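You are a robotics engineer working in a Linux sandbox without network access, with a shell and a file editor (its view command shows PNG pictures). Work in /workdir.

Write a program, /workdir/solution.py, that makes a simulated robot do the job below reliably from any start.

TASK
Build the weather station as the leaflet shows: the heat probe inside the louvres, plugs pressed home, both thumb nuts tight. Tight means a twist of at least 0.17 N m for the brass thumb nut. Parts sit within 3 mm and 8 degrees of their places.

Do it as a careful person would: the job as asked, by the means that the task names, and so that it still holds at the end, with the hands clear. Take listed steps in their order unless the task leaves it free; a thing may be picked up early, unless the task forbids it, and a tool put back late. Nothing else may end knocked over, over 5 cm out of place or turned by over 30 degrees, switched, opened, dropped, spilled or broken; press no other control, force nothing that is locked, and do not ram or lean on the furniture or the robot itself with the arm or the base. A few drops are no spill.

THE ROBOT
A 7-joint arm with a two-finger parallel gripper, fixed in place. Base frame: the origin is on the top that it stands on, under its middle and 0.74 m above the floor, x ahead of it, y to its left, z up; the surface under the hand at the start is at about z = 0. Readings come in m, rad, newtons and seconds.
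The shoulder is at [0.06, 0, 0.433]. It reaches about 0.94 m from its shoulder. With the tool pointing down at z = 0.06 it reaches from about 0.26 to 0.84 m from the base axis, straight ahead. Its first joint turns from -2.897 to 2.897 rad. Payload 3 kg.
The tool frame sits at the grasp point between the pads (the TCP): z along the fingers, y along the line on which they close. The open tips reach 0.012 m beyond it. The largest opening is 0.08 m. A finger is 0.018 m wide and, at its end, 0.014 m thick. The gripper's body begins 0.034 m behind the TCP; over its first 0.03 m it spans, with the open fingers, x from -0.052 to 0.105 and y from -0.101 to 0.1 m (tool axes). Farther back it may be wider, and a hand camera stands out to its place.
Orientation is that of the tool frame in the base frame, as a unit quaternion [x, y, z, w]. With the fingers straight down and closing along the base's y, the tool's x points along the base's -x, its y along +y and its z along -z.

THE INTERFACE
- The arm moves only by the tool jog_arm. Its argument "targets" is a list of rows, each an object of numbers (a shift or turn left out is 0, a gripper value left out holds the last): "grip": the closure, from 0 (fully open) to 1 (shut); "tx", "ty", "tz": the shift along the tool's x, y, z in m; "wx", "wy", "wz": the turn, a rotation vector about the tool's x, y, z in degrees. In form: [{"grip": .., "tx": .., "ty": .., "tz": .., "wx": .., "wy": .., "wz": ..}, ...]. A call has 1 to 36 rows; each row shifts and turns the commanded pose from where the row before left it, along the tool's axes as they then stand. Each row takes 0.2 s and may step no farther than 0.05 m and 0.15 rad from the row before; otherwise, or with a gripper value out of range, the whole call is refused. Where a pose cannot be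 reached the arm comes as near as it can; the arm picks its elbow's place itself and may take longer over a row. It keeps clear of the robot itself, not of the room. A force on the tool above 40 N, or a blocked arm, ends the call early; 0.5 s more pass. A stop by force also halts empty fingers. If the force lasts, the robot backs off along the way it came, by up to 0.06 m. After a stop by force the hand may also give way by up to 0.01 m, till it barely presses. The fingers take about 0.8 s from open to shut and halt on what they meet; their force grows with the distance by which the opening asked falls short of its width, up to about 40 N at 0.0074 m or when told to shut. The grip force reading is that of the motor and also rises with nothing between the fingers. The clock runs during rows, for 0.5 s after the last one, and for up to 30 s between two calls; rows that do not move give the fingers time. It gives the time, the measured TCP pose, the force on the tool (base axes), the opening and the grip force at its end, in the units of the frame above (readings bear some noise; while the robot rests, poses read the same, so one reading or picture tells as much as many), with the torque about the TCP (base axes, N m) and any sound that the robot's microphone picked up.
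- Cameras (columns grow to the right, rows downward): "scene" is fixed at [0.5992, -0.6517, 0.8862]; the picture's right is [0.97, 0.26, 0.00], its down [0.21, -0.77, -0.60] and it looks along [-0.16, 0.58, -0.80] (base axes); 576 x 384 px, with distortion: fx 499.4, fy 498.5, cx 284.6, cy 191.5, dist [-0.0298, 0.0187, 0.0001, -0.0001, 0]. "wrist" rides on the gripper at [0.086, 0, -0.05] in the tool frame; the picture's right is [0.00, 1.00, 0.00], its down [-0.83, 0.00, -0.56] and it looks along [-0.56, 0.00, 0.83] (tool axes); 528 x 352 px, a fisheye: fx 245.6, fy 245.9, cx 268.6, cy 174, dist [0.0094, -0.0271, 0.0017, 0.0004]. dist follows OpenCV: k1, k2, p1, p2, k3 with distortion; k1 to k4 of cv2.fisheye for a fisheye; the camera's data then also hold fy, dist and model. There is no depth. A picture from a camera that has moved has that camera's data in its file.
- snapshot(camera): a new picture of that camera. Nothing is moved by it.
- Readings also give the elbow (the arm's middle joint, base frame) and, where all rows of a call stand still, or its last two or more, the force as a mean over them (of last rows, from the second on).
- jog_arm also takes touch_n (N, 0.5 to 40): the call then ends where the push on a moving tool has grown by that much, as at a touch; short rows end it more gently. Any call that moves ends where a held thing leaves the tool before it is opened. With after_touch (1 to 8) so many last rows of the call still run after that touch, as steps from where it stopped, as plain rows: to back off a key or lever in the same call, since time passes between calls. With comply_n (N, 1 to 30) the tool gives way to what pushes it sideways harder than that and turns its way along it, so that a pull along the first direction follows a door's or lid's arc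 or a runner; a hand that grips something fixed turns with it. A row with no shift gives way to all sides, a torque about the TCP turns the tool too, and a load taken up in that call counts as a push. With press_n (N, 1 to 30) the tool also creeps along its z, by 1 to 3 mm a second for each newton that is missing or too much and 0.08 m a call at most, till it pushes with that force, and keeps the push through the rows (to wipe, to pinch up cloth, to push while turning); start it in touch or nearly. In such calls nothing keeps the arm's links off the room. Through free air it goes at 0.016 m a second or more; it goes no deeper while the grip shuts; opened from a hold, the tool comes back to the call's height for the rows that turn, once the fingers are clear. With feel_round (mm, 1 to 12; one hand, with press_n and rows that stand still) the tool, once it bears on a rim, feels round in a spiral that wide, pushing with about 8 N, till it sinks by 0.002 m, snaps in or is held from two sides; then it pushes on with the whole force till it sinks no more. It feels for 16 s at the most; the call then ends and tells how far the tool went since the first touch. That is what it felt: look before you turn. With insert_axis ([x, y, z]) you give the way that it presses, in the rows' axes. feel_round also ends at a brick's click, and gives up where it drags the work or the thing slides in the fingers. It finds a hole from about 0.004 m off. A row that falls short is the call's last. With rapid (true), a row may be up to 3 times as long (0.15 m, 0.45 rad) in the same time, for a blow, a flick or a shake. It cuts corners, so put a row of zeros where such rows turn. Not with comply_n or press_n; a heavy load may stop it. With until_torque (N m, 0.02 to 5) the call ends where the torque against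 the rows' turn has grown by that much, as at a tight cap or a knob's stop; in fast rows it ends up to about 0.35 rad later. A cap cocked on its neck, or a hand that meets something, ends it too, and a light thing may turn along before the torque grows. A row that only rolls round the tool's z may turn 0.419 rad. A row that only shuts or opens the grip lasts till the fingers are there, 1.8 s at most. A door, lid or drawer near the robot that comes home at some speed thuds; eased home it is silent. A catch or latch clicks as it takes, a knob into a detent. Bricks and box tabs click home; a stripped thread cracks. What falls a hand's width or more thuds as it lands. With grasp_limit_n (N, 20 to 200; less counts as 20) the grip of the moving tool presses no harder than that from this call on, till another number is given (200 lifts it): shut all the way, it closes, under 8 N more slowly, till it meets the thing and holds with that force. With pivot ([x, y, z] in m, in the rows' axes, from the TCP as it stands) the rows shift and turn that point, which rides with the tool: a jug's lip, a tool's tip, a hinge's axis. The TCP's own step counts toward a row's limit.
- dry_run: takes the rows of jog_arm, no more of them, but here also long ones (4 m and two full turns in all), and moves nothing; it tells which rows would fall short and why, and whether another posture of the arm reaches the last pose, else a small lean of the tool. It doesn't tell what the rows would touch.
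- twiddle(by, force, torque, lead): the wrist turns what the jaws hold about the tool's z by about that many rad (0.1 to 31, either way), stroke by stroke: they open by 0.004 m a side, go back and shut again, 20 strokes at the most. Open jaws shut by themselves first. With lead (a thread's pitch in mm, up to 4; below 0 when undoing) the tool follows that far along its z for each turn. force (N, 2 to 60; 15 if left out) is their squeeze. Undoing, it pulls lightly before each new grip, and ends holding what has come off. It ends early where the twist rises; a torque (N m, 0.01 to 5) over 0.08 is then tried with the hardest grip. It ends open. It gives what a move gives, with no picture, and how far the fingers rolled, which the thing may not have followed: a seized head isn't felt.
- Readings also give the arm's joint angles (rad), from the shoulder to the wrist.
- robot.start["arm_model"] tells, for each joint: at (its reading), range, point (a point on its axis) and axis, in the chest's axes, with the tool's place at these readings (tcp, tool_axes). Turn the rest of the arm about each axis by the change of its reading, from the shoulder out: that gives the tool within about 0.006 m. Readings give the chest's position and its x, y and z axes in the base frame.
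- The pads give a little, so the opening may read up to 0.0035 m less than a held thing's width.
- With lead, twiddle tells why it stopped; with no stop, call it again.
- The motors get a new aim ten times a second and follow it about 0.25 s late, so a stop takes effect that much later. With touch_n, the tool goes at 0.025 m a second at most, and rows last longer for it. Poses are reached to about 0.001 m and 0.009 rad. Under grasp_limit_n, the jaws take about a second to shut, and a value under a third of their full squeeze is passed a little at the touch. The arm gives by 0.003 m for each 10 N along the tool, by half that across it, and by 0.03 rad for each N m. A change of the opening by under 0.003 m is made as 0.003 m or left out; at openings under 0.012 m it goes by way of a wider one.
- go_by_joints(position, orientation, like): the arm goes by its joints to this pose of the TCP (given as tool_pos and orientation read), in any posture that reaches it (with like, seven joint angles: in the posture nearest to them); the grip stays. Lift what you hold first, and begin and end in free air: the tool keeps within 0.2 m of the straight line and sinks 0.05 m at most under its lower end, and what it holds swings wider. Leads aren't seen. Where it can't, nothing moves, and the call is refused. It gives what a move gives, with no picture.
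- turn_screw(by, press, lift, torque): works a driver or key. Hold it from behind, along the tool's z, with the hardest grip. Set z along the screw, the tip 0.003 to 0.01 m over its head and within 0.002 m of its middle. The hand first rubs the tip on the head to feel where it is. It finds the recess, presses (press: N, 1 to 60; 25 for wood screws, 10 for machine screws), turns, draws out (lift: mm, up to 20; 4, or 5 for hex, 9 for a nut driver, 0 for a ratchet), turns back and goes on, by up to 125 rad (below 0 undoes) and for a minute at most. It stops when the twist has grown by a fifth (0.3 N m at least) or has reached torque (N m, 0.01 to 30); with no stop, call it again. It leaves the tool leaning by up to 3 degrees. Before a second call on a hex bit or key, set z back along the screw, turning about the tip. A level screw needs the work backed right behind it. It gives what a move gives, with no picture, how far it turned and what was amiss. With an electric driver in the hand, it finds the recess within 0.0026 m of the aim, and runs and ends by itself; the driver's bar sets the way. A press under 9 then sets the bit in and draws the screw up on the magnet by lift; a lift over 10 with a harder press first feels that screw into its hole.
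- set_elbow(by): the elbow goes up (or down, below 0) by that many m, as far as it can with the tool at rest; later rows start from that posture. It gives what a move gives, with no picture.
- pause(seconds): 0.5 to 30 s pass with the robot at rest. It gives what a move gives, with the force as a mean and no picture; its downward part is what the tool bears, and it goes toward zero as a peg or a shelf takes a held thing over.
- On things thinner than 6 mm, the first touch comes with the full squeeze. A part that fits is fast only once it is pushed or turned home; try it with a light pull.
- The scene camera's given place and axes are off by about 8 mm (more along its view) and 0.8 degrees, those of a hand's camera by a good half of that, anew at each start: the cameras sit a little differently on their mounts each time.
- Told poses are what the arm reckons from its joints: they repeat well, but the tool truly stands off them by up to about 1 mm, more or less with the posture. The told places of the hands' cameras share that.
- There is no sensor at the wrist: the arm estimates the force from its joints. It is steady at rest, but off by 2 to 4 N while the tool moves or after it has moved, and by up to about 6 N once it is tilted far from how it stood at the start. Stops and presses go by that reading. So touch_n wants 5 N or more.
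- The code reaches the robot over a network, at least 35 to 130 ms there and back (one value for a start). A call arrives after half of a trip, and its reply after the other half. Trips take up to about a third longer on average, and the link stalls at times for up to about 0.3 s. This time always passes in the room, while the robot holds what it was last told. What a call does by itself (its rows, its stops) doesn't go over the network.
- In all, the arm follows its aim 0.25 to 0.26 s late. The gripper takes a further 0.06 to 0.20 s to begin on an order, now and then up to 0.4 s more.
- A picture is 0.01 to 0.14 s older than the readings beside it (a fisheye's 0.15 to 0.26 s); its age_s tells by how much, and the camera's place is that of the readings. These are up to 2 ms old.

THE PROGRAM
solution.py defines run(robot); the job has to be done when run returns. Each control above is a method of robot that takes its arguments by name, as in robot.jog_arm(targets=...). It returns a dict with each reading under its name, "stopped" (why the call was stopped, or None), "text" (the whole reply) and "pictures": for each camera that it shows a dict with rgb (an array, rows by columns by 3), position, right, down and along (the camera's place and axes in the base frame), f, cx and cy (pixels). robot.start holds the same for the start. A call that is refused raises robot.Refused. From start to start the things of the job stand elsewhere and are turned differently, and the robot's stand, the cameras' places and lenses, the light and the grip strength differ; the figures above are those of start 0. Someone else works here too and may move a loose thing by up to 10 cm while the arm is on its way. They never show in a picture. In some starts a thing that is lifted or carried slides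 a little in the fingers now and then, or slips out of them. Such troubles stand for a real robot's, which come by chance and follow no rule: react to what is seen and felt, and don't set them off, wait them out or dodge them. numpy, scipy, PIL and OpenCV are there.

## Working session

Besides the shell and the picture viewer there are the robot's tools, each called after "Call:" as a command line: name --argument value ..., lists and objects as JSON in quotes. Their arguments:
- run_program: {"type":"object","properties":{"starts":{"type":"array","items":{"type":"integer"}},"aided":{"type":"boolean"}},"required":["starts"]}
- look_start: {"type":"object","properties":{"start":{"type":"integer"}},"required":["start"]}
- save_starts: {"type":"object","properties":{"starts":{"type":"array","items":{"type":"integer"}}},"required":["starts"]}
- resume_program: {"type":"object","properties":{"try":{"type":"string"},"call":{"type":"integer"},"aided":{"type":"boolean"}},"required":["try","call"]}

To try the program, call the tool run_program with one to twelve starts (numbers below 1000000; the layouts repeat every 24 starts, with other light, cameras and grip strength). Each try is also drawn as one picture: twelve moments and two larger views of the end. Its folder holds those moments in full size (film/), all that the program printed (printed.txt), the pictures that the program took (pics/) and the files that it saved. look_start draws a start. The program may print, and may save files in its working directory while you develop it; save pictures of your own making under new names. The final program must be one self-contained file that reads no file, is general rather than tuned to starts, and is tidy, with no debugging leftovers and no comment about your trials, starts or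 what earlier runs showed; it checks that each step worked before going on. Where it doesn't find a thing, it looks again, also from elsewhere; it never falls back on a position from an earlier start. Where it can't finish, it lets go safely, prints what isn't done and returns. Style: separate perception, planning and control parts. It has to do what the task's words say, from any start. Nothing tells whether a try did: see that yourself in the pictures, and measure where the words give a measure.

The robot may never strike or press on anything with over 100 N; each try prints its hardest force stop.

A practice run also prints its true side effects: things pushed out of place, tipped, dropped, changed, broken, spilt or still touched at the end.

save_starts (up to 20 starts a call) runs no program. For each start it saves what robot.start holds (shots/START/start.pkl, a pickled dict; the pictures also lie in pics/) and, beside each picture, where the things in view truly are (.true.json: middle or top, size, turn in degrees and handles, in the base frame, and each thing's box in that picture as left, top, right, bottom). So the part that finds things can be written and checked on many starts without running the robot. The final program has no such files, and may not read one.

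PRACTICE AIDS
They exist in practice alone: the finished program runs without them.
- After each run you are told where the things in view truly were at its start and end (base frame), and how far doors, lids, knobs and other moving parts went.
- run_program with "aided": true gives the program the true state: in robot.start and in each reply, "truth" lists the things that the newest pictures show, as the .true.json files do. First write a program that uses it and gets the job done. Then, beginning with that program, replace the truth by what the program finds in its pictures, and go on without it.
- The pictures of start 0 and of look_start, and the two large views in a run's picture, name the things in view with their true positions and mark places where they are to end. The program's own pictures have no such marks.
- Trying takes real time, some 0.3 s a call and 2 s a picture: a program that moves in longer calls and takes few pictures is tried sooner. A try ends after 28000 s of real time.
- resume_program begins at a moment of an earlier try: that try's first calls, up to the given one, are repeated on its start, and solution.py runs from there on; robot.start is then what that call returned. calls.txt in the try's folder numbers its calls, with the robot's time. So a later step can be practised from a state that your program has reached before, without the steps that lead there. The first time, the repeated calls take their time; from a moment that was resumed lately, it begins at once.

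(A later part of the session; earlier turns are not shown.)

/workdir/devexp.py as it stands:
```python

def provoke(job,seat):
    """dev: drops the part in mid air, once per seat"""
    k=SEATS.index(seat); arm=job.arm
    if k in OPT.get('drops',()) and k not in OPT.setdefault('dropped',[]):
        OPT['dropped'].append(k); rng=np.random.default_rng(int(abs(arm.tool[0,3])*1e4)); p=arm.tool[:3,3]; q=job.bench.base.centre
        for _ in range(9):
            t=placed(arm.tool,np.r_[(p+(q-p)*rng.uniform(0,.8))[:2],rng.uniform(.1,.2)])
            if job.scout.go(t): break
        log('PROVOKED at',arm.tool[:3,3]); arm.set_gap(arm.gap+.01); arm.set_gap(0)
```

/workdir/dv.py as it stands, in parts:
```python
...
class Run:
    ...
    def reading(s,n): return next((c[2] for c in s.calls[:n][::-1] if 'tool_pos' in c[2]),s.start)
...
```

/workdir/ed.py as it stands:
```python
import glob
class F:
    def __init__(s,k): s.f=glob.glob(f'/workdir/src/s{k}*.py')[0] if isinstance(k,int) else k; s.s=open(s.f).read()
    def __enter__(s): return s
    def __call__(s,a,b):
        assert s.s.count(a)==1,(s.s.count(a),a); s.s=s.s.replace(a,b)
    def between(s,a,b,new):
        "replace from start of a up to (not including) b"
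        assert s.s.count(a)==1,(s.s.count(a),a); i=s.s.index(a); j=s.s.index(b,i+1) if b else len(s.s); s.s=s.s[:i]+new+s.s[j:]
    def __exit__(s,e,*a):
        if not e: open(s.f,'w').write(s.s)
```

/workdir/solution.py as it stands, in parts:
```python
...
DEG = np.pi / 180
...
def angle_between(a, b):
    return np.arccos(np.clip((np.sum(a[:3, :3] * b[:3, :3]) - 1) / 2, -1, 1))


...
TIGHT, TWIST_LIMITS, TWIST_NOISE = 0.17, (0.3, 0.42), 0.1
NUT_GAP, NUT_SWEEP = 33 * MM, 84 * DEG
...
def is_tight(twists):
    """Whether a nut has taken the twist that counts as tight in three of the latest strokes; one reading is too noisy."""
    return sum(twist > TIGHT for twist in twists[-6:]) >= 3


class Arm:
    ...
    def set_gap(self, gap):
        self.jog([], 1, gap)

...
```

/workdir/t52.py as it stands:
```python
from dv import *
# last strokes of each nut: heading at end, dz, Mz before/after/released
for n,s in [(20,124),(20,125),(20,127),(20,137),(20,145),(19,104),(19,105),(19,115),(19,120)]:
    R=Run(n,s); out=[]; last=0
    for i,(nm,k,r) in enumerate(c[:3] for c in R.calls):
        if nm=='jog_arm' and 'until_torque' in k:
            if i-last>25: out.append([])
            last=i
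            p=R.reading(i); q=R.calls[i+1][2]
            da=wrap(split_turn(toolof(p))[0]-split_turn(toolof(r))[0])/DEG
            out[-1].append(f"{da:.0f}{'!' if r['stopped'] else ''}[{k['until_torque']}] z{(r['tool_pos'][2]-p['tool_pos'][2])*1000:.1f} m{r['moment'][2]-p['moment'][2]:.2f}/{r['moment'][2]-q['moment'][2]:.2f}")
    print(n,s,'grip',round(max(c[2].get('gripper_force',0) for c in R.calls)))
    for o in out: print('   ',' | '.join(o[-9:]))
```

```bash
cd /workdir; sort -k2 -n /tmp/mem.txt | tail -2; for s in 147 150 153 154 163 165 166 167 168; do echo "== $s snaps $(grep -c snap runs/021_start$s/log.txt) $(grep END runs/021_start$s/log.txt)"; awk '/=====/{st=$4} /SETBACK/{$1=$2=$3=""; printf "[%s%s]", st, substr($0,3,40)} /set down/{printf "(sd%s)",st} /feel/{printf "(feel%s)",st} /heard/&&!/snap/{printf "{%s %s}",st,$0} /stopped/{printf "<%s %s>",st,substr($0,1,90)}' runs/021_start$s/log.txt; echo; done
```

```text
00:59:42 3462 522 11.41
01:00:23 3462 522 11.57
== 147 snaps 7 808 1731s END real 4148 cpu 370
(sd2)[2 it lay awkwardly](feel2)(feel4)<12 499 1069s stopped stopped in row 9: the held thing left the tool; the commanded pose is no>[12 it slipped out of the fingers](feel12)(feel13)[17 it lay otherwise than it had seemed][17 there is no room for the hand]
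== 150 snaps 7 759 1604s END real 3943 cpu 346
(feel4)(sd10)
== 153 snaps 7 837 1752s END real 4134 cpu 355
(sd4)[4 it lay awkwardly](feel4)(sd10)[13 it lay awkwardly]
== 154 snaps 7 752 1576s END real 4063 cpu 346
(feel4)
== 163 snaps 7 935 2037s END real 4590 cpu 445
(feel4)<8 271 525s stopped stopped in row 10: the held thing left the tool; the commanded pose is no>[8 it slipped out of the fingers][8 it was not where it had been]<10 387 811s stopped stopped in row 17: the held thing left the tool; the commanded pose is no>[10 it slipped out of the fingers]<13 656 1484s stopped stopped in row 13: the held thing left the tool; the commanded pose is n>[13 it slipped out of the fingers][16 it was not where it had been](sd17)[17 it lay awkwardly]<17 882 1932s stopped stopped in row 7: the held thing left the tool; the commanded pose is no>[17 it slipped out of the fingers]
== 165 snaps 7 825 1786s END real 4284 cpu 359
(sd2)[2 it lay awkwardly](feel2)(sd3)[3 it lay awkwardly](feel4)(sd10)
== 166 snaps 7 748 1636s END real 3939 cpu 345
(sd2)[2 it lay awkwardly](feel2)(feel4)
== 167 snaps 7 769 1658s END real 3972 cpu 339
(feel4)(sd10)
== 168 snaps 7 780 1634s END real 4185 cpu 333
(sd2)[2 it lay awkwardly](feel2)(feel4)
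```

View /workdir/runs/021_start163/film.png

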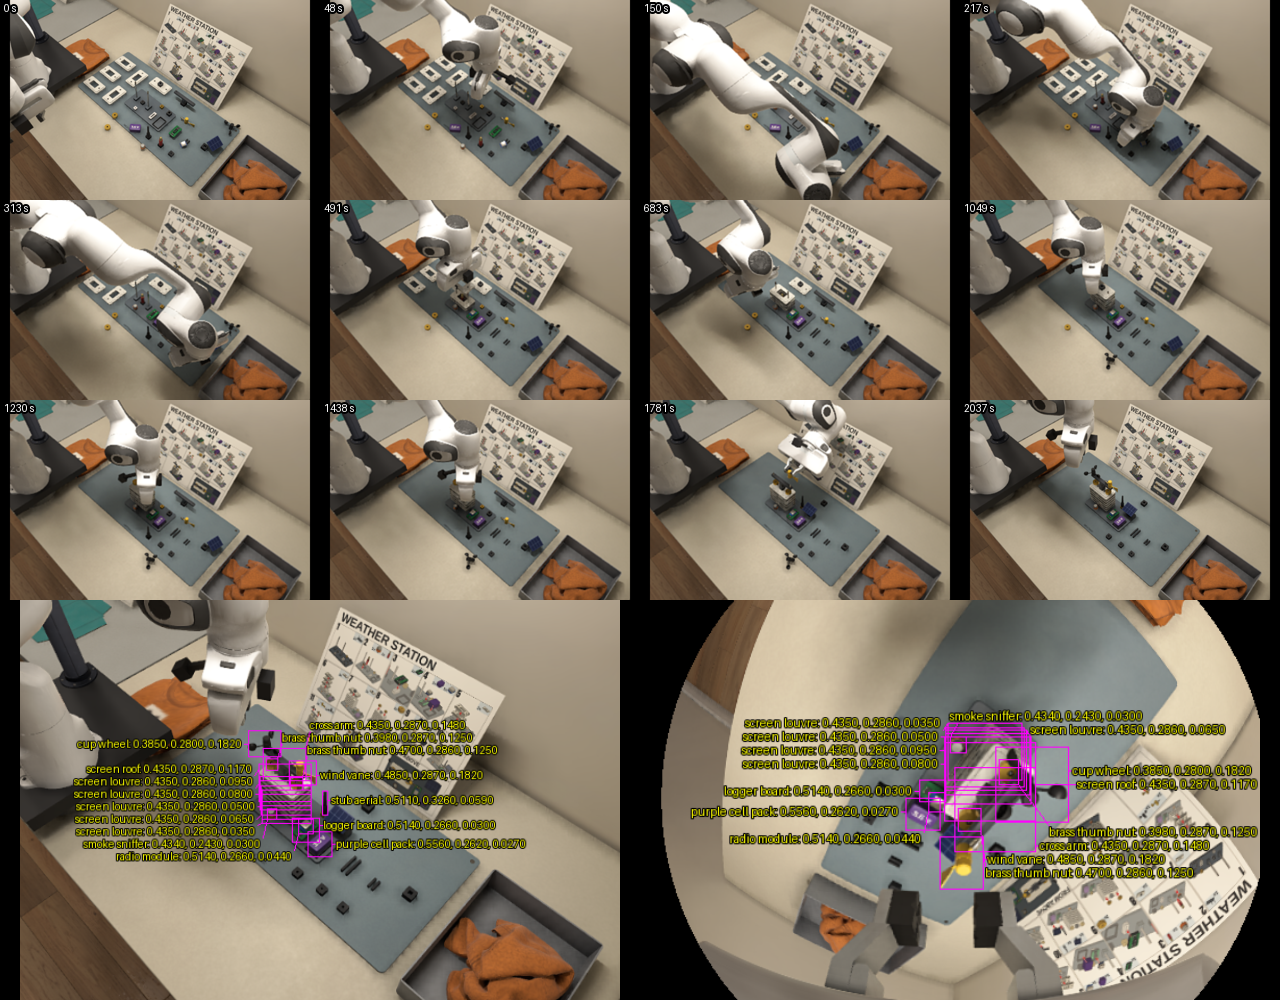

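```bash
cd /workdir && sed -i 's/for n,s in \[.*\]:/for n,s in [(21,s) for s in (147,150,153,154,163,165,166,167,168)]:/; s/o\[-9:\]/o[-6:]/' t52.py && python t52.py; for s in 150 154 167; do awk '/=====/{st=$4} st==4' runs/021_start$s/log.txt | tail -12 | cut -c1-120; done; grep -n "Seat(" src/s2_models.py
```

```text
21 147 grip 37
    84[0.3] z-0.3 m-0.16/-0.02 | 84[0.3] z-0.3 m0.19/-0.03 | 84[0.3] z-0.6 m0.23/0.15 | 41![0.3] z-1.9 m0.01/0.00 | 44![0.42] z-2.6 m0.08/-0.07 | 84[0.42] z-3.8 m0.08/0.20
    84[0.3] z-0.4 m-0.10/-0.02 | 84[0.3] z-0.2 m-0.04/0.03 | 84[0.3] z-0.2 m0.05/0.10 | 55![0.3] z-2.3 m-0.08/-0.09 | 12![0.42] z-0.9 m-0.02/-0.03 | 84[0.42] z-4.1 m0.26/0.26
21 150 grip 36
    84[0.3] z-0.2 m0.09/-0.02 | 84[0.3] z-0.3 m0.15/-0.01 | 84[0.3] z-0.1 m0.11/0.04 | 83[0.3] z-0.2 m0.10/0.19 | 16![0.42] z-0.1 m-0.05/-0.06 | 16![0.42] z-0.7 m-0.19/-0.15
    84[0.3] z-0.2 m-0.10/0.00 | 84[0.3] z-0.2 m0.01/0.01 | 84[0.3] z-0.2 m0.14/0.11 | 38![0.3] z-1.0 m-0.03/-0.09 | 19![0.42] z-0.7 m-0.14/-0.22 | 83[0.42] z-3.7 m0.11/0.23
21 153 grip 37
    84[0.3] z-0.2 m0.02/0.03 | 84[0.3] z-0.3 m-0.11/0.02 | 84[0.3] z-0.3 m0.05/0.01 | 84[0.3] z-0.7 m0.14/0.21 | 84[0.42] z-3.6 m0.24/0.25 | 84[0.42] z-4.4 m0.04/0.20
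    84[0.3] z-0.4 m0.02/0.00 | 83[0.3] z-0.3 m-0.04/0.14 | 12![0.3] z0.0 m-0.04/-0.10 | 84[0.42] z-4.1 m0.12/0.17 | 84[0.42] z-3.7 m0.16/0.14 | 8![0.3] z-0.8 m0.03/-0.03
21 154 grip 30
    84[0.3] z-0.3 m-0.03/0.02 | 84[0.3] z-0.6 m0.12/-0.01 | 84[0.3] z-0.3 m0.04/0.14 | 19![0.3] z-1.8 m0.12/-0.07 | 6![0.42] z-0.3 m0.35/0.01 | 61![0.42] z-3.4 m-0.08/-0.03
    84[0.3] z-0.4 m0.14/-0.03 | 83[0.3] z-0.4 m0.07/0.11 | 84[0.3] z-4.6 m0.04/0.15 | 24![0.3] z-2.1 m-0.03/-0.11 | 84[0.42] z-3.5 m-0.01/0.18 | 31![0.42] z-3.4 m0.10/0.07
21 163 grip 34
    84[0.3] z-0.4 m0.10/0.00 | 84[0.3] z-0.7 m0.19/0.15 | 19![0.3] z-0.8 m-0.06/-0.08 | 83[0.42] z-4.5 m0.10/0.16 | 44![0.3] z-2.9 m-0.03/-0.01 | 44![0.42] z-2.8 m0.09/0.03
    84[0.3] z-0.5 m0.01/-0.04 | 84[0.3] z-0.4 m0.05/0.00 | 84[0.3] z-0.8 m0.13/0.09 | 21![0.3] z-1.0 m-0.09/-0.15 | 83[0.42] z-4.2 m0.29/0.26 | 84[0.42] z-3.6 m0.23/0.31
21 165 grip 33
    84[0.3] z-0.4 m0.02/-0.01 | 84[0.3] z-0.9 m0.18/0.12 | 14![0.3] z-0.3 m0.01/-0.04 | 38![0.42] z-2.8 m0.21/-0.05 | 84[0.42] z-3.5 m-0.07/0.14 | 16![0.3] z-1.3 m0.10/-0.07
    84[0.3] z-0.2 m0.03/-0.02 | 84[0.3] z-0.3 m-0.10/-0.02 | 84[0.3] z-0.4 m0.09/0.10 | 29![0.3] z-1.4 m0.02/-0.03 | 83[0.42] z-4.8 m0.35/0.21 | 36![0.42] z-2.7 m-0.10/-0.07
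21 166 grip 36
    84[0.3] z-0.2 m0.01/0.01 | 84[0.3] z-0.3 m-0.01/0.01 | 84[0.3] z-0.3 m-0.06/0.01 | 79![0.3] z-0.6 m0.02/-0.06 | 33![0.42] z-1.4 m0.12/-0.10 | 14![0.42] z-0.7 m0.02/-0.09
    84[0.3] z-0.3 m-0.02/0.01 | 84[0.3] z-0.1 m-0.12/-0.01 | 84[0.3] z-0.4 m-0.04/-0.01 | 84[0.3] z-0.4 m0.25/0.19 | 29![0.42] z-1.0 m0.01/-0.10 | 12![0.42] z-0.9 m-0.12/-0.17
21 167 grip 35
    84[0.3] z-0.2 m0.08/0.01 | 84[0.3] z-0.3 m0.02/0.01 | 84[0.3] z-0.3 m0.01/-0.02 | 82![0.3] z-0.2 m-0.18/-0.08 | 38![0.42] z-1.7 m0.06/-0.07 | 83[0.42] z-4.3 m0.22/0.20
    84[0.3] z-0.2 m0.02/0.04 | 84[0.3] z-0.3 m-0.02/0.03 | 84[0.3] z-0.4 m0.18/0.16 | 9![0.3] z-0.6 m0.08/0.03 | 78![0.42] z-3.7 m-0.13/-0.02 | 84[0.42] z-4.1 m-0.02/0.23
21 168 grip 33
    84[0.3] z-0.7 m0.10/0.01 | 84[0.3] z-0.3 m0.00/-0.03 | 84[0.3] z-0.3 m0.10/0.14 | 13![0.3] z-1.1 m-0.10/-0.10 | 83[0.42] z-4.3 m0.26/0.25 | 10![0.42] z-0.9 m-0.03/-0.09
    84[0.3] z-0.3 m0.01/-0.03 | 83[0.3] z-0.3 m0.24/0.16 | 21![0.3] z-0.5 m-0.05/-0.07 | 63![0.42] z-4.2 m0.01/-0.09 | 84[0.42] z-3.9 m0.08/0.11 | 19![0.3] z-2.0 m-0.05/-0.13
172 342s held [0.67 0.65 0.59 0.57 0.33 0.61] [-0.5 0.3 -0.5 0.3 0.4 -0.8]
177 355s held [0.64 0.62 0.59 0.59 0.11 0.59] [-0.1 0. 0. 0.2 0.2 -0.2]
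177 355s base 0.59 [0.4 0.2 0.2 0.1 0. -0.2]
177 355s host 0.66 [0.1 -0.1 0.5 -0.2 0.2 0.1]
179 358s held [0.66 0.65 0.62 0.62 0.62 0.62] [-0. -0. 0. 0.2 -0.2 -0.1]
179 358s base 0.60 [-0. 0.1 0. -0.1 0. 0.1]
179 358s host 0.64 [0. -0. 0.3 -0.2 0.3 0.]
183 366s poke [-0.61 -0.46 4.38] 0.21
183 366s feel
184 369s  ~ ['heard: snap']
184 369s poke [-0.61 -0.29 -0.32] 0.47
184 369s poke [-0.61 -0.29 -0.32] 0.47
175 348s held [0.67 0.67 0.61 0.64 0.63 0.64] [-0.5 0.2 0.7 -0.8 0.7 -1.]
179 358s held [0.61 0.6 0.55 0.57 0.32 0.56] [-0. -0. 0. -0.2 -0.9 -0.2]
179 358s base 0.54 [-0. -0.7 -0.1 -0.3 0.2 -0.]
179 358s host 0.63 [0.1 0.1 0.6 0.2 0.3 -0.4]
181 361s held [0.66 0.64 0.6 0.6 0.6 0.6] [-0. -0.1 0. 0.2 -0.1 0.2]
181 361s base 0.54 [-0. -0.2 0.1 0. -0. 0.]
181 361s host 0.59 [0.2 0. 0.6 -0.2 0.2 -0.4]
185 368s poke [1.23 -0.3 4.78] 0.07
185 368s feel
186 372s  ~ ['heard: snap']
186 372s poke [1. 0.25 -0.82] 0.61
186 372s poke [1. 0.25 -0.82] 0.61
181 356s held [0.68 0.66 0.66 0.66 0.63 0.66] [-0.1 -0.1 -0. -0.4 -0.9 1.5]
185 366s held [0.72 0.69 0.67 0.67 0.64 0.68] [-0.2 -0.1 0. -0.3 0.3 0.4]
185 366s base 0.60 [0.1 0.1 -0.2 0.1 0. -0.1]
185 366s host 0.67 [-0. 0. 0.3 0.2 0.2 0.1]
187 369s held [0.6 0.58 0.59 0.61 0.31 -0.27] [-1. -0. 0.6 -0.1 -3. -0.4]
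187 369s base 0.60 [-0. 0.1 0.2 -0.2 -0. 0.1]
187 369s host 0.66 [-0.1 -0.1 0.2 0.2 0.2 -0.1]
191 377s poke [1.38 0.91 5.84] 0.27
191 377s feel
192 385s  ~ ['heard: snap']
192 385s poke [1.18 0.26 -0.56] 1.00
192 385s poke [1.18 0.26 -0.56] 1.00
295:SEATS = ([Seat(SNIFFER, BASE, (0, -43, 8), 10), Seat(PROBE, BASE, (0, 0, 9), 10), Seat(LOGGER, BASE, (80, -20, 10), 8),
296:          Seat(CELL, BASE, (122, -24, 8), 7, False), Seat(RADIO, LOGGER, (0, 0, 17.1), 6.5)]
297:         + [Seat(LOUVRE, BASE, (0, 0, z), ROD_TIP - z, False) for z in range(20, 95, 15)]
298:         + [Seat(ROOF, BASE, (0, 0, 95), ROD_TIP - 95, False)]
299:         + [Seat(NUT, BASE, (x, 0, 110), ROD_TIP - 110, False) for x in (-ROD_X, ROD_X)]
300:         + [Seat(SOLAR, BASE, (122, 36, 9), 13), Seat(AERIAL, BASE, (76, 40, 9), 11), Seat(CROSS_ARM, ROOF, (0, 0, 16), 13),
301:            Seat(VANE, CROSS_ARM, (46, 0, 46.5), 12, False, 180), Seat(CUP_WHEEL, CROSS_ARM, (-46, 0, 46.5), 12, False)])
304:PARKINGS = [Seat(kind, HOLDERS, tuple(holder[:3, 3] / MM), 9 if kind.is_round else 11.6, False, heading)
```

```bash
cd /workdir && pkill -f "sleep 20" ; pkill -f "mem.txt"; cat > /tmp/e.py <<'EOF'
import sys; sys.path.insert(0,'/workdir')
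from ed import F
with F(5) as r:
    r.between('def is_tight(twists):','class Arm:','''def is_tight(strokes):
    """Whether a nut has taken the twist that counts as tight in several strokes and over a good angle."""
    angles = [angle for twist, angle in strokes if twist > TIGHT]
    return len(angles) >= 3 and sum(angles) > 140 * DEG


''')
    r('''up to this twist, and opens.  Gives the twist that it took."""
        self.set_gap(0)
        gripped = self.gap > NUT_GAP / 2
''','''up to this twist, and opens.  Gives the twist and the angle."""
        self.set_gap(0)
        start, gripped = self.tool, self.gap > NUT_GAP / 2
''')
    r('''        return limit - TWIST_NOISE if limited else loaded - self.reading["moment"][2]''','''        twist = limit - TWIST_NOISE if limited else loaded - self.reading["moment"][2]
        return twist, angle_between(start, self.tool)''')
with F(6) as r:
    r("twists[-1] > TIGHT","twists[-1][0] > TIGHT")
EOF
python /tmp/e.py; cat build.py; python build.py final; sed -n 1,300p solution.py
```

```text
"""build.py [final] [key=value ...] ; state=RUN:START:SEAT embeds a checkpoint"""
import sys,glob,pickle,base64,re,os
src=''.join(open(f).read() for f in sorted(glob.glob('/workdir/src/s[0-9]*.py')))
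if 'final' in sys.argv:
    src=src.replace("        if not restore(self):  #DEV\n    ","")
    src=''.join(l for l in src.splitlines(True) if '#DEV' not in l)
else:
    opt={}
    for a in sys.argv[1:]:
        k,v=a.split('=')
        if k=='state':
            r,s,n=map(int,v.split(':')); R=pickle.load(open(glob.glob(f'/workdir/runs/{r:03d}_start{s}')[0]+'/rec.pkl','rb'))
            m=[m for m in R['marks'] if m[0]=='state' and m[1]<=n][-1]; print('resume at call',m[1])
            opt[k]=base64.b64encode(pickle.dumps(m[2])).decode()
        else: opt[k]=eval(v)
    src+=open('/workdir/devtail.py').read()+open('/workdir/devexp.py').read()+f'\nOPT={opt!r}\n'
compile(src,'solution.py','exec'); open('/workdir/solution.py','w').write(src); print(len(src.splitlines()),'lines')
2492 lines
"""Builds the weather station of the leaflet with a seven-joint arm and its wrist camera.

The file has five parts: geometry (shapes of the kit and the hand), perception (finding
and measuring things in pictures), planning (grasps, postures and paths), control (moving,
gripping and pressing) and the job itself.  Poses are 4 x 4 matrices and lengths are in
metres; only the tables of shapes are written in millimetres.
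"""
from contextlib import suppress
from dataclasses import dataclass, replace
from functools import cached_property, lru_cache
import itertools

import cv2
import numpy as np
from scipy.optimize import least_squares
from scipy.spatial import ConvexHull, cKDTree
from scipy.spatial.transform import Rotation

MM = 1e-3
DEG = np.pi / 180
X, Y, Z = np.eye(3)


# ======================================================================================
# Geometry
# ======================================================================================

def norm(v):
    return np.linalg.norm(v, axis=-1)


def unit(v):
    v = np.asarray(v, float)
    return v / np.maximum(norm(v), 1e-12)[..., None]


def wrap(angle, period=2 * np.pi):
    return (angle + period / 2) % period - period / 2


def shift(*xyz):
    pose = np.eye(4)
    pose[:3, 3] = np.ravel(xyz)
    return pose


def turn(rotvec):
    pose = np.eye(4)
    pose[:3, :3] = cv2.Rodrigues(np.asarray(rotvec, float))[0]
    return pose


def inverse(pose):
    result = np.eye(4)
    result[:3, :3] = pose[:3, :3].T
    result[:3, 3] = -pose[:3, 3] @ pose[:3, :3]
    return result


def apply(pose, points):
    return np.asarray(points) @ pose[:3, :3].T + pose[:3, 3]


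def placed(pose, position):
    """The pose with its turn kept and its origin at position."""
    result = pose.copy()
    result[:3, 3] = position
    return result


def rotvec_of(pose):
    return Rotation.from_matrix(pose[:3, :3]).as_rotvec()


def angle_between(a, b):
    return np.arccos(np.clip((np.sum(a[:3, :3] * b[:3, :3]) - 1) / 2, -1, 1))


def heading_of(pose):
    return np.arctan2(pose[1, 0], pose[0, 0])


def tilt_of(pose):
    return np.arccos(np.clip(pose[2, 2], -1, 1))


def turn_onto(a, b):
    """The least turn that takes the direction a to the direction b."""
    axis = np.cross(a, b)
    if norm(axis) < 1e-9:
        return np.eye(4) if a @ b > 0 else turn(unit(np.cross(a, Y if abs(a[1]) < 0.9 else X)) * np.pi)
    return turn(unit(axis) * np.arctan2(norm(axis), a @ b))


def nudged(pose, step, centre):
    """The pose shifted by step[:3] and turned by step[3:] about centre, in its own axes."""
    return pose @ shift(centre + step[:3]) @ turn(step[3:]) @ shift(-centre)


def step_between(a, b, centre):
    """The step for which nudged(a, step, centre) is b."""
    relative = inverse(a) @ b
    return np.r_[apply(relative, centre) - centre, rotvec_of(relative)]


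def blend(a, b, share):
    """The pose that lies this share of the straight way from a to b."""
    position = a[:3, 3] + share * (b[:3, 3] - a[:3, 3])
    return placed(a @ turn(share * rotvec_of(inverse(a) @ b)), position)


def circle(diameter, z, at=(0, 0), corners=24):
    angles = (np.arange(corners) + 0.5) * 2 * np.pi / corners
    radius = diameter / 2 / np.sinc(1 / corners)
    return np.c_[at[0] + radius * np.cos(angles), at[1] + radius * np.sin(angles), np.full(corners, z)]


def oblong(length, width, z, at=(0, 0), radius=0):
    points = []
    for quarter, (sx, sy) in enumerate(((1, 1), (-1, 1), (-1, -1), (1, -1))):
        for angle in (quarter + np.linspace(0, 1, 5 if radius else 1)) * np.pi / 2:
            points.append([at[0] + sx * (length / 2 - radius) + radius * np.cos(angle),
                           at[1] + sy * (width / 2 - radius) + radius * np.sin(angle), z])
    return np.array(points)


class Solid:
    """A convex body whose skin runs through a stack of rings, given in millimetres."""

    def __init__(self, paint, rings, pose=None):
        self.paint = paint
        self.rings = np.array(rings, float)
        if pose is not None:
            self.rings = apply(pose, self.rings)
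        self.rings *= MM
        low, high = self.rings[:-1], self.rings[1:]
        self.sides = unit(np.cross(np.roll(high, -1, 1) - low, high - np.roll(low, -1, 1)))
        self.axis = unit(np.cross(low[0], np.roll(low[0], -1, 0)).sum(0))
        self.normals = np.vstack([self.sides.reshape(-1, 3), -self.axis, self.axis])
        anchors = np.vstack([low.reshape(-1, 3), self.rings[0, 0], self.rings[-1, 0]])
        self.offsets = np.sum(self.normals * anchors, 1)
        self.corners = self.rings.reshape(-1, 3)
        self.centre = (self.corners.min(0) + self.corners.max(0)) / 2
        self.radius = norm(self.corners - self.centre).max()

    def edges(self):
        """For each edge its two ends and the normals of the two faces that meet in it."""
        cap = np.broadcast_to(self.axis, self.rings[:1].shape)
        faces = np.concatenate([-cap, self.sides, cap])
        around = np.stack([self.rings, np.roll(self.rings, -1, 1), faces[:-1], faces[1:]], 2)
        along = np.stack([self.rings[:-1], self.rings[1:], np.roll(self.sides, 1, 1), self.sides], 2)
        return np.vstack([around.reshape(-1, 4, 3), along.reshape(-1, 4, 3)])

    def skin(self, spacing):
        """Evenly scattered points of the surface and their normals."""
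        low, high = self.rings[:-1], self.rings[1:]
        low_next, high_next = np.roll(low, -1, 1), np.roll(high, -1, 1)
        fans = [np.stack([low, low_next, high_next], 2), np.stack([low, high_next, high], 2)]
        for ring in (self.rings[0, ::-1], self.rings[-1]):
            fans.append(np.stack([0 * ring + ring.mean(0), ring, np.roll(ring, -1, 0)], 1))
        a, b, c = np.vstack([fan.reshape(-1, 3, 3) for fan in fans]).transpose(1, 0, 2)
        normals = np.cross(b - a, c - a)
        area = np.cumsum(norm(normals)) / 2
        count = np.arange(int(area[-1] / spacing ** 2) + 1) + 0.5
        face = np.searchsorted(area, count / len(count) * area[-1])
        u, v = np.sqrt(count * 0.754877666 % 1)[:, None], (count * 0.569840291 % 1)[:, None]
        return a[face] * (1 - u) + u * (b[face] * (1 - v) + c[face] * v), unit(normals[face])

    def distance(self, points):
        """About how far the points are outside the body; below zero inside it."""
        return (points @ self.normals.T - self.offsets).max(-1)

    def cuts(self, eye, rays, lengths):
        """Which rays from the eye run into the body within their lengths."""
        rate = rays @ self.normals.T
        rate[np.abs(rate) < 1e-9] = 1e-9
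        reach = (self.offsets - self.normals @ eye) / rate
        enter = np.where(rate < 0, reach, 0).max(1)
        leave = np.where(rate > 0, reach, np.inf).min(1)
        return enter < np.minimum(leave, lengths)


def box(paint, length, width, low, high, at=(0, 0), radius=0, pose=None):
    return Solid(paint, [oblong(length, width, z, at, radius) for z in (low, high)], pose)


def tapered(paint, *levels, radius=0):
    """A body with oblong sections, given as (z, length, width)."""
    return Solid(paint, [oblong(length, width, z, radius=radius) for z, length, width in levels])


def turned(paint, *levels, at=(0, 0), corners=24, pose=None):
    """A round body, given as (z, diameter)."""
    return Solid(paint, [circle(diameter, z, at, corners) for z, diameter in levels], pose)


class Shape:
    """A rigid thing made of convex solids.  Rims outline the mouths of its holes."""

    def __init__(self, solids, rims=(), spacing=1.5 * MM):
        self.solids, self.spacing = solids, spacing
        self.rims = [rim * MM for rim in rims]
        self.corners = np.vstack([solid.corners for solid in solids])
        self.centre = (self.corners.min(0) + self.corners.max(0)) / 2
        self.radius = norm(self.corners - self.centre).max()

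    @cached_property
    def edges(self):
        """All edges as (start, end, normal, normal), and the paint that each one bounds."""
        edges = [solid.edges() for solid in self.solids]
        paints = [solid.paint for solid in self.solids] + ["hole"] * len(self.rims)
        for rim in self.rims:
            facing = 0 * rim + unit(np.cross(rim, np.roll(rim, -1, 0)).sum(0))
            edges.append(np.stack([rim, np.roll(rim, -1, 0), facing, facing], 1))
        return np.vstack(edges), np.repeat(paints, [len(group) for group in edges])

    @cached_property
    def marks(self):
        """Points along the edges, with what is needed to tell whether a camera sees them."""
        edges, paints = self.edges
        span = edges[:, 1] - edges[:, 0]
        counts = np.maximum(1, np.round(norm(span) / self.spacing)).astype(int)
        edge = np.repeat(np.arange(len(edges)), counts)
        share = np.concatenate([(np.arange(count) + 0.5) / count for count in counts])
        sharp = (np.sum(edges[:, 2] * edges[:, 3], 1) < np.cos(50 * DEG)) | (paints == "hole")
        return dict(point=edges[edge, 0] + share[:, None] * span[edge], span=(span / counts[:, None])[edge],
                    normals=edges[edge, 2:], sharp=sharp[edge], paint=paints[edge], edge=edge, share=share)

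    @cached_property
    def skin(self):
        """Points of the outer surface with their normals and paints."""
        patches = [solid.skin(1.6 * self.spacing) for solid in self.solids]
        points, normals = (np.vstack(column) for column in zip(*patches))
        paints = np.repeat([solid.paint for solid in self.solids], [len(p) for p, _ in patches])
        keep = self.distance(points + 0.1 * MM * normals) > 0
        for rim in self.rims:
            keep &= ~np.all((points > rim.min(0) - 0.3 * MM) & (points < rim.max(0) + 0.3 * MM), 1)
        return dict(point=points[keep], normal=normals[keep], paint=paints[keep])

    @cached_property
    def cloud(self):
        """Points that stand for the shape when clearances are worked out."""
        points = np.vstack([self.corners, self.marks["point"][self.marks["sharp"]], self.skin["point"]])
        _, first = np.unique(np.round(points / (1.6 * self.spacing)), axis=0, return_index=True)
        return points[first]

    def distance(self, points):
        return np.min([solid.distance(points) for solid in self.solids], 0)

    def hides(self, eye, points, slack=0.7 * MM):
        """Which points the shape hides from the eye; all in the shape's own frame."""
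        lengths = norm(points - eye)
        rays = (points - eye) / lengths[:, None]
        hidden = np.zeros(len(points), bool)

        def passing(body):
            offset = body.centre - eye
            along = rays @ offset
            return (offset @ offset - along ** 2 < body.radius ** 2) & (along - body.radius < lengths)

        if passing(self).any():
            for solid in self.solids:
                near = np.flatnonzero(passing(solid) & ~hidden)
                if len(near):
                    hidden[near] = solid.cuts(eye, rays[near], lengths[near] - slack)
        return hidden

    def marks_seen(self, eye):
        """Points on outlines and on creases that face the eye, their stretches of edge and the ways outward."""
        marks = self.marks
        facing = np.einsum("nij,nj->ni", marks["normals"], unit(eye - marks["point"]))
        outline = (facing[:, 0] > 0) != (facing[:, 1] > 0)
        chosen = np.flatnonzero(outline | (marks["sharp"] & (facing.min(1) > 0.1)))
        outward = unit(marks["normals"][chosen].sum(1))
        shown = ~self.hides(eye, marks["point"][chosen] + 0.05 * MM * outward)
        chosen = chosen[shown]
        return marks["point"][chosen], marks["span"][chosen], outward[shown] * outline[chosen, None]

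    def patches_seen(self, eye, count, least=0.2):
        """Up to so many points of the skin in view, their paints and how squarely they face the eye."""
        skin = self.skin
        facing = np.sum(skin["normal"] * unit(eye - skin["point"]), 1)
        chosen = np.flatnonzero(facing > least)
        chosen = chosen[::len(chosen) // count + 1]
        chosen = chosen[~self.hides(eye, skin["point"][chosen] + 0.3 * MM * skin["normal"][chosen])]
        return skin["point"][chosen], skin["paint"][chosen], facing[chosen]


ALONG_X = turn(Y * np.pi / 2)
MAT_TOP = 6 * MM
MAT_SIZE = np.array([680, 320]) * MM
WALL_Y = 315 * MM
ROD_X, ROD_TIP = 36, 123
THREAD_LEAD = 1 * MM / (2 * np.pi)


@dataclass(frozen=True)
class Pinch:
    """A way to hold a part: the pads' middle, the width, the closing line's headings and slope, and turns about it."""
    point: tuple
```

```bash
cd /workdir && sed -n 300,600p solution.py
```

```text
    point: tuple
    width: float
    headings: tuple = tuple(range(0, 180, 15))
    cost: float = 0.0
    slope: float = 0.0
    pitches: tuple = tuple(range(-180, 180, 10))


@dataclass(eq=False)
class Kind:
    """A sort of thing.  It looks the same after a turn by 1 / symmetry about its upright axis."""
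    name: str
    shape: Shape
    symmetry: int = 1
    pinches: tuple = ()

    @property
    def is_round(self):
        return self.symmetry >= 12

    @cached_property
    def twins(self):
        return [turn(Z * 2 * np.pi * k / self.symmetry) for k in range(self.symmetry)]

    @cached_property
    def middle(self):
        hulls = [ConvexHull(solid.corners) for solid in self.shape.solids]
        return np.average([hull.points.mean(0) for hull in hulls], 0, [hull.volume for hull in hulls])

    @cached_property
    def topples(self):
        """Directions all round in the thing's frame, and what points up in the end if it is let go with each of them up."""
        ups = unit(np.random.default_rng(0).normal(size=(4000, 3)))
        heights = -((self.shape.corners - self.middle) @ ups.T).min(0)
        near = cKDTree(ups).query(ups, 16)[1]
        lower = near[np.arange(len(ups)), heights[near].argmin(1)]
        for _ in range(6):
            lower = lower[lower]
        return ups, ups[lower]

    @cached_property
    def rests(self):
        """Ways to lie, as turns from upright: stable ones on level ground, leaning ones and all the others."""
        planes = ConvexHull(self.shape.corners).equations
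        heights = -(planes[:, :3] @ self.middle + planes[:, 3])
        feet = self.middle + heights[:, None] * planes[:, :3]
        stable = np.flatnonzero((feet @ planes[:, :3].T + planes[:, 3]).max(1) < 0.02 * MM)
        slanted = [apply(turn(Z * heading * DEG) @ turn(Y * tilt * DEG), -Z)
                   for tilt in range(27, 180, 27) for heading in range(0, 360, 30)]
        groups = {"upright": [-Z], "stable": planes[stable[np.argsort(heights[stable])], :3],
                  "leaning": slanted[:12], "propped": slanted[12:]}
        downs, rests = [0 * Z], {group: [] for group in groups}
        for group, candidates in groups.items():
            for down in candidates:
                if max((apply(twin, downs) @ down).max() for twin in self.twins) < np.cos(22 * DEG):
                    downs.append(down)
                    rests[group].append(turn_onto(down, -Z))
        return rests

    @cached_property
    def ups(self):
        """The directions in the thing's frame that may point up when it lies on level ground."""
        return np.array([(rest @ twin)[2, :3] for rest in self.rests["upright"] + self.rests["stable"] for twin in self.twins])


@dataclass(eq=False)
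class Thing:
    kind: Kind
    pose: np.ndarray

    @property
    def shape(self):
        return self.kind.shape

    @property
    def centre(self):
        return apply(self.pose, self.shape.centre)

    def at(self, pose):
        return Thing(self.kind, pose)

    def twin_near(self, pose):
        """Of the poses in which the thing looks as it does, the one turned most like this one."""
        if self.kind.is_round:
            return placed(turn_onto(pose[:3, 2], self.pose[:3, 2]) @ pose, self.pose[:3, 3])
        return min((self.pose @ twin for twin in self.kind.twins), key=lambda twin: angle_between(twin, pose))

    def levelled(self):
        """The thing, spun so that its y axis is level if it is round and does not stand upright."""
        if not self.kind.is_round or np.sin(tilt_of(self.pose)) < 0.2:
            return self
        return self.at(self.twin_near(turn(Z * np.arctan2(self.pose[1, 2], self.pose[0, 2])) @ turn(Y * tilt_of(self.pose))))

    def at_rest(self):
        """The thing turned about its middle into the nearest way to lie on level ground."""
        up = max(self.kind.ups @ self.pose[:3, :3].T, key=lambda up: up[2])
        return self.at(shift(self.centre) @ turn_onto(up, Z) @ shift(-self.centre) @ self.pose)

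    def off(self, pose):
        """The farthest that a point of the thing lies from where it would be in this pose."""
        return norm(apply(self.twin_near(pose), self.shape.corners) - apply(pose, self.shape.corners)).max()


def joined(things):
    """One rigid shape that is made of these things."""
    return Shape([Solid(solid.paint, apply(thing.pose, solid.rings) / MM) for thing in things for solid in thing.shape.solids],
                 [apply(thing.pose, rim) / MM for thing in things for rim in thing.shape.rims], 2.5 * MM)


def plug_pin(paint, diameter, length):
    return turned(paint, (0, diameter - 2.4), (3.8, diameter), (length, diameter), corners=12)


def square_peg():
    return tapered("black", (0, 5.8, 5.8), (2.1, 8, 8), (13, 8, 8))


def base_shape():
    solids = [box("slate", 209.7, 109.6, 0, 8, (42, 0), 8), box("black", 15.7, 15.7, 8, 18.7),
              box("white", 14.4, 14.4, 8, 18, (0, -43)), box("white", 14.4, 36.4, 8, 18, (80, -20)),
              box("brass", 14, 14, 8, 20, (76, 40)), box("black", 17.6, 17.6, 8, 21.9, (122, 36))]
    for side in (-1, 1):
        solids += [box("black", 2.5, 51, 8, 14.7, (122 + side * 16.2, -24)),
                   box("black", 35, 2.5, 8, 14.7, (122, -24 + side * 24.2)),
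                   box("slate", 15.7, 27.7, 8, 19.6, (side * ROD_X, 0)),
                   turned("steel", (19.6, 5.6), (ROD_TIP - 3.3, 5.6), (ROD_TIP, 2.8), at=(side * ROD_X, 0), corners=12)]
    rims = [circle(3.4, 18.7, corners=12), circle(3.4, 18, (0, -43), 12), circle(4.2, 20, (76, 40), 12),
            oblong(7.7, 7.7, 21.9, (122, 36)), oblong(3.6, 23.7, 18, (80, -20))]
    return Shape(solids, rims, 2.5 * MM)


def screen_shape(solids, rims):
    """A louvre plate with its feet and rod holes, and with these further solids and rims."""
    plate = [box("white", 100, 56, 4, 12, radius=6), box("white", 90, 46, 12, 15, radius=5)]
    feet = [box("white", 14, 28, 0, 4, (x, 0)) for x in (-ROD_X, ROD_X)]
    holes = [circle(6.2, z, (x, 0), 12)[::way] for x in (-ROD_X, ROD_X) for z, way in ((15, 1), (0, -1))]
    return Shape(plate + feet + solids, holes + rims, 2 * MM)


def cell_shape():
    levels = [(2.8 * (1 - np.cos(angle)), 2.8 * (1 - np.sin(angle))) for angle in np.linspace(0.15, np.pi / 2, 4)]
    levels += [(22 - z, inset) for z, inset in levels[::-1]]
    return Shape([Solid("purple", [oblong(28 - 2 * inset, 44 - 2 * inset, z, radius=2.8 - inset)
                                   for z, inset in levels])])


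def logger_shape():
    chips = [box("black", 11.8, 9.4, 16.6, 18, (0, y)) for y in (-17.4, 17.4)]
    return Shape([tapered("brass", (0, 1.7, 21.7), (1.8, 4, 24), (8, 4, 24)), box("black", 26, 50, 8, 15),
                  box("green", 28, 52, 15, 16.6, radius=2), box("black", 8.8, 21.7, 16.6, 23.3)] + chips,
                 [oblong(2.9, 16, 23.3)])


def vane_shape():
    shaft = shift(0, 0, 12.5) @ ALONG_X
    return Shape([turned("yellow", (0, 16), (29.4, 16), (32, 12)),
                  turned("yellow", (-18, 3.1), (16, 3.1), corners=8, pose=shaft),
                  turned("steel", (16, 9.2), (23, 9.2), (31.6, 0.5), corners=12, pose=shaft),
                  Solid("yellow", [oblong(23, 1.5, -40), oblong(5, 1.5, -18)], shaft)],
                 [circle(4.6, 0, corners=12)[::-1]])


def cup_wheel_shape():
    solids = [turned("black", (0, 16), (29.4, 16), (32, 12))]
    dome = [(9 * np.sin(angle), 18 * np.cos(angle)) for angle in np.arange(0, 90, 20) * DEG]
    for heading in (0, 120, 240):
        arm = turn(Z * heading * DEG) @ shift(0, 0, 12)
        solids += [turned("black", (7, 3.1), (21, 3.1), corners=8, pose=arm @ ALONG_X),
                   turned("black", *dome, corners=16, pose=arm @ shift(29, -2.9, 0) @ turn(-X * np.pi / 2))]
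    return Shape(solids, [circle(4.6, 0, corners=12)[::-1]])


@lru_cache(maxsize=None)
def hand_shape(gap_mm):
    """The fingers at this opening, the gripper's body, its camera and the wrist, in the tool frame."""
    def section(side, z, width, inner, outer):
        return oblong(width, outer - inner, z, (0, side * (gap_mm + inner + outer) / 2))

    pieces = ([(-7, 18, 0, 15.3), (9, 17.6, 0, 14.3), (12, 11.5, 0, 14)],
              [(-31, 23, 14, 26.5), (-7, 18, 7.5, 15.3)],
              [(-36, 23, 7, 26.5), (-24, 21, 7, 22)])
    fingers = [Solid("hand", [section(side, *level) for level in piece]) for piece in pieces for side in (-1, 1)]
    return Shape(fingers + [
        tapered("hand", (-105, 62, 202), (-75, 59, 204), (-42, 45, 202), (-34.5, 38, 192), radius=12),
        box("hand", 26, 36, -76, -39, (-39, 0)),
        box("hand", 26, 26, -28, 0, pose=shift(86, 0, -50) @ turn(-Y * 34 * DEG)),
        box("hand", 64, 10, -5, 5, pose=shift(58, 0, -79) @ turn(-Y * 22 * DEG)),
        turned("hand", (-290, 100), (-100, 100), corners=12),
        box("hand", 70, 196, -148, -104, radius=25)], spacing=3 * MM)


@lru_cache(maxsize=None)
def fingers_at(gap_mm):
    return Kind("fingers", Shape(hand_shape(gap_mm).solids[:6]))


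OPEN_PADS = Kind("pads", Shape([box(paint, 17.5, outer - inner, -5, 11.1, (0, side * (80 + inner + outer) / 2))
                                for side in (-1, 1) for paint, inner, outer in (("black", 0, 8.9), ("white", 8.9, 14.1))]))
BASE = Kind("base", base_shape())
SNIFFER = Kind("smoke sniffer", Shape([plug_pin("steel", 4, 10), turned("orange", (10, 19), (19, 19)),
                                       turned("steel", (19, 17), (23, 17), (26.3, 14))]),
               24, (Pinch((0, 0, 17), 19), Pinch((0, 0, 21.5), 19, cost=0.4)))
PROBE = Kind("heat probe", Shape([plug_pin("steel", 4, 10), turned("red", (10, 14), (43.5, 14), (45.5, 12.6)),
                                  turned("beige", (45.5, 10.6), (60.7, 10), (62.7, 7.6))]),
             24, (Pinch((0, 0, 35), 14), Pinch((0, 0, 44), 14, cost=0.4)))
LOGGER = Kind("logger board", logger_shape(), 2,
              (Pinch((0, 0, 15), 28, (0,)), Pinch((0, 0, 19.5), 28, (0,), 0.3), Pinch((0, 0, 15), 52, (90,)),
               Pinch((0, 0, 19.5), 52, (90,), 0.3)))
CELL = Kind("cell pack", cell_shape(), 2,
            (Pinch((0, 0, 20), 28, (0,)), Pinch((0, 0, 11), 28, (0,), 1), Pinch((0, 0, 11), 44, (90,), 1))
            + tuple(Pinch((x, 0, 20.5), 44, (90,), abs(x) / 20) for x in (0, -7, 7)))
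# The strokes of the print on the cell pack's top, as (x, y).
CELL_PRINT = ([(-2.2, -14), (-3.4, -11.5), (-2, -9), (0.3, -11.5), (2.6, -8.7), (4.5, -11.5), (3, -14.3)],
              [(4, -6.2), (4.6, -6.2)], [(-3.8, 7.5), (0.5, 9.1), (4.8, 10.7), (0.5, 12.2), (-3.8, 13.8)],
              [(-2.5, 1.5), (-3.4, -0.7), (-1.5, -3.3), (2, -3.6), (4.5, -0.8), (2.2, 1.8), (-0.3, -0.8), (1, -3.4)])
RADIO = Kind("radio module", Shape([tapered("brass", (0, 1.3, 14.3), (1.5, 3, 16), (6.5, 3, 16)),
                                    box("blue", 18, 26, 6.5, 8.2, radius=1.5), box("steel", 17.2, 18, 8.2, 15.6)]),
             2, (Pinch((0, 0, 13), 18, (0,), 0.5), Pinch((0, 0, 15.5), 18, (0,), 0.7), Pinch((0, 0, 10), 18, (0,), 1),
                 Pinch((0, 0, 20.5), 18, (90,), 0.5, pitches=(0,)), Pinch((0, 0, 8), 26, (90,), 1))
             + tuple(Pinch((x, 0, 13.3), 26, (90,), abs(x) / 10) for x in (0, -5, 5)))
LOUVRE = Kind("screen louvre", screen_shape([], [oblong(42, 22, 15), oblong(42, 22, 4)[::-1]]), 2,
              tuple(Pinch((x, 0, 14), 56, (90,), abs(x) / 50) for x in (0, -18, 18, -34, 34))
              + tuple(Pinch((x, 0, 8), 56, (90,), 1.5) for x in (0, -34, 34))
              + tuple(Pinch((x, 0, z), 29, (0,), 2.5) for x in (-35.5, 35.5) for z in (10, 13)))
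ROOF = Kind("screen roof", screen_shape([box("black", 19.6, 19.6, 15, 28.6)], [oblong(7.7, 7.7, 28.6)]), 2,
            (Pinch((0, 0, 27), 20, (0, 90), 0.2),) + LOUVRE.pinches)
LOOKALIKES = {LOUVRE: ROOF, ROOF: LOUVRE}
NUT = Kind("thumb nut", Shape([turned("brass", (0, 14), (4, 14)), turned("brass", (4, 24.7), (13.6, 24.7))],
                              [circle(5.4, 13.6, corners=12), circle(5.4, 0, corners=12)[::-1]]),
           24, (Pinch((0, 0, 13), 25), Pinch((0, 0, 16), 25, cost=0.3), Pinch((0, 0, 9), 25, cost=0.6)))
PANEL = shift(0, -1.7, 39.9) @ turn(X * 25.2 * DEG)
SOLAR_POST = Kind("solar post", Shape([square_peg(), box("black", 14, 14, 13, 39.9)]))
SOLAR_FACE = Kind("solar face", Shape([box("navy", 52, 40, -4, 4, pose=PANEL)]))
SOLAR = Kind("solar panel", Shape([*SOLAR_POST.shape.solids, *SOLAR_FACE.shape.solids]),
             1, (Pinch((0, 0, 41), 52, (0,)), Pinch((0, 0, 17), 14, (0, 90), 1))
             + tuple(Pinch((x, -1.7, 39.9), 40, (90,), 1, 25.2) for x in (-16, 0, 16)))
AERIAL = Kind("stub aerial", Shape([plug_pin("brass", 5, 11), turned("black", (11, 12.6), (32, 12.6), (37.4, 8)),
                                    turned("black", (37.4, 7.6), (80.2, 5.5), (83, 2.5))]),
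              24, (Pinch((0, 0, 27), 13), Pinch((0, 0, 52), 7.7, cost=0.3)))
CROSS_ARM = Kind("cross arm", Shape([square_peg(), box("black", 14, 14, 13, 37.5), box("grey", 107.6, 14, 37.5, 46.5)] + [
    turned("steel", (46.5, 3.6), (56.4, 3.6), (58.7, 2), at=(x, 0), corners=12) for x in (-46, 46)]),
    2, (Pinch((0, 0, 39), 14, (90,)), Pinch((0, 0, 22), 14, (0,), 1)))
VANE = Kind("wind vane", vane_shape(), 1, (Pinch((0, 0, 22), 16), Pinch((0, 0, 27), 16, cost=0.2),
                                           Pinch((0, 0, 5), 16, cost=1)))
CUP_WHEEL = Kind("cup wheel", cup_wheel_shape(), 3, (Pinch((0, 0, 26), 16), Pinch((0, 0, 31.5), 16, cost=0.5),
                                                     Pinch((0, 0, 4), 16, cost=1)))

# The mat, and in its frame the base and the holders that are fixed to it and the room that is kept free around it.
BASE_ON_MAT = shift(-42 * MM, -25 * MM, 7.5 * MM)
MAT = Kind("mat", Shape([box("mat", *MAT_SIZE / MM, 0, MAT_TOP / MM, radius=10)], spacing=6 * MM))
ROUND_HOLDERS, SQUARE_HOLDERS = ((90, -122), (150, -115), (205, -115)), ((280, -5), (85, 100))
HOLDERS = Kind("holders", Shape(
    [box("black", 17.7, 17.7, 6, 16, at) for at in ROUND_HOLDERS]
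    + [box("black", 21.6, 21.6, 6, 18.6, at) for at in SQUARE_HOLDERS]
    + [box("black", 5.5, 44, 6, 14, (155 + side * 6.5, -35)) for side in (-1, 1)]
    + [box("black", 6, 24, 6, 12, (215 + side * 4.5, -35)) for side in (-1, 1)]))
HOLDERS_FOR = {kind: [shift(x * MM, y * MM, 7 * MM) for x, y in places] for kind, places
               in ((PROBE, ROUND_HOLDERS), (AERIAL, ROUND_HOLDERS), (SOLAR, SQUARE_HOLDERS), (CROSS_ARM, SQUARE_HOLDERS))}
LEAFLET = Kind("leaflet", Shape([Solid("white", [oblong(424, 140, 0, (0, 243)), oblong(424, 8, 272, (0, 309))])],
                                spacing=5 * MM))
BIN = Kind("bin", Shape([box("slate", 232, 300, 0, 68, (483, -20))], spacing=4 * MM))
SHIRT = Kind("shirt", Shape([box("orange", 200, 250, 0, 25, (-466, -42))], spacing=5 * MM))
STAND = Kind("stand", Shape([box("black", 360, 382, 66, 103, (-30, 50)), turned("white", (0, 170), (380, 150), at=(40, 0))],
                            spacing=5 * MM))


@dataclass(frozen=True, eq=False)
class Seat:
    """Where a part belongs on its host (mm, degrees), how far it is led on its way there, and if it is a push fit."""
    kind: Kind
    host: Kind
    at: tuple
    entry: float
    plug: bool = True
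    heading: float = 0

    def pose_on(self, host_pose):
        return host_pose @ shift(np.array(self.at) * MM) @ turn(Z * self.heading * DEG)


# The leaflet's steps, in its order.
SEATS = ([Seat(SNIFFER, BASE, (0, -43, 8), 10), Seat(PROBE, BASE, (0, 0, 9), 10), Seat(LOGGER, BASE, (80, -20, 10), 8),
          Seat(CELL, BASE, (122, -24, 8), 7, False), Seat(RADIO, LOGGER, (0, 0, 17.1), 6.5)]
         + [Seat(LOUVRE, BASE, (0, 0, z), ROD_TIP - z, False) for z in range(20, 95, 15)]
         + [Seat(ROOF, BASE, (0, 0, 95), ROD_TIP - 95, False)]
         + [Seat(NUT, BASE, (x, 0, 110), ROD_TIP - 110, False) for x in (-ROD_X, ROD_X)]
         + [Seat(SOLAR, BASE, (122, 36, 9), 13), Seat(AERIAL, BASE, (76, 40, 9), 11), Seat(CROSS_ARM, ROOF, (0, 0, 16), 13),
            Seat(VANE, CROSS_ARM, (46, 0, 46.5), 12, False, 180), Seat(CUP_WHEEL, CROSS_ARM, (-46, 0, 46.5), 12, False)])

# A part that cannot stand by itself may be stood in a holder, to be taken anew from there.
PARKINGS = [Seat(kind, HOLDERS, tuple(holder[:3, 3] / MM), 9 if kind.is_round else 11.6, False, heading)
            for kind, holders in HOLDERS_FOR.items() for holder in holders for heading in range(0, 360 // kind.symmetry, 90)]


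# ======================================================================================
# Perception
# ======================================================================================

# Each paint's colour in even, white light, and how widely its brightness varies (as a logarithm).
PAINTS = {
    "mat": (110, 120, 124, 0.13), "table": (183, 172, 153, 0.13), "slate": (95, 98, 104, 0.2),
```

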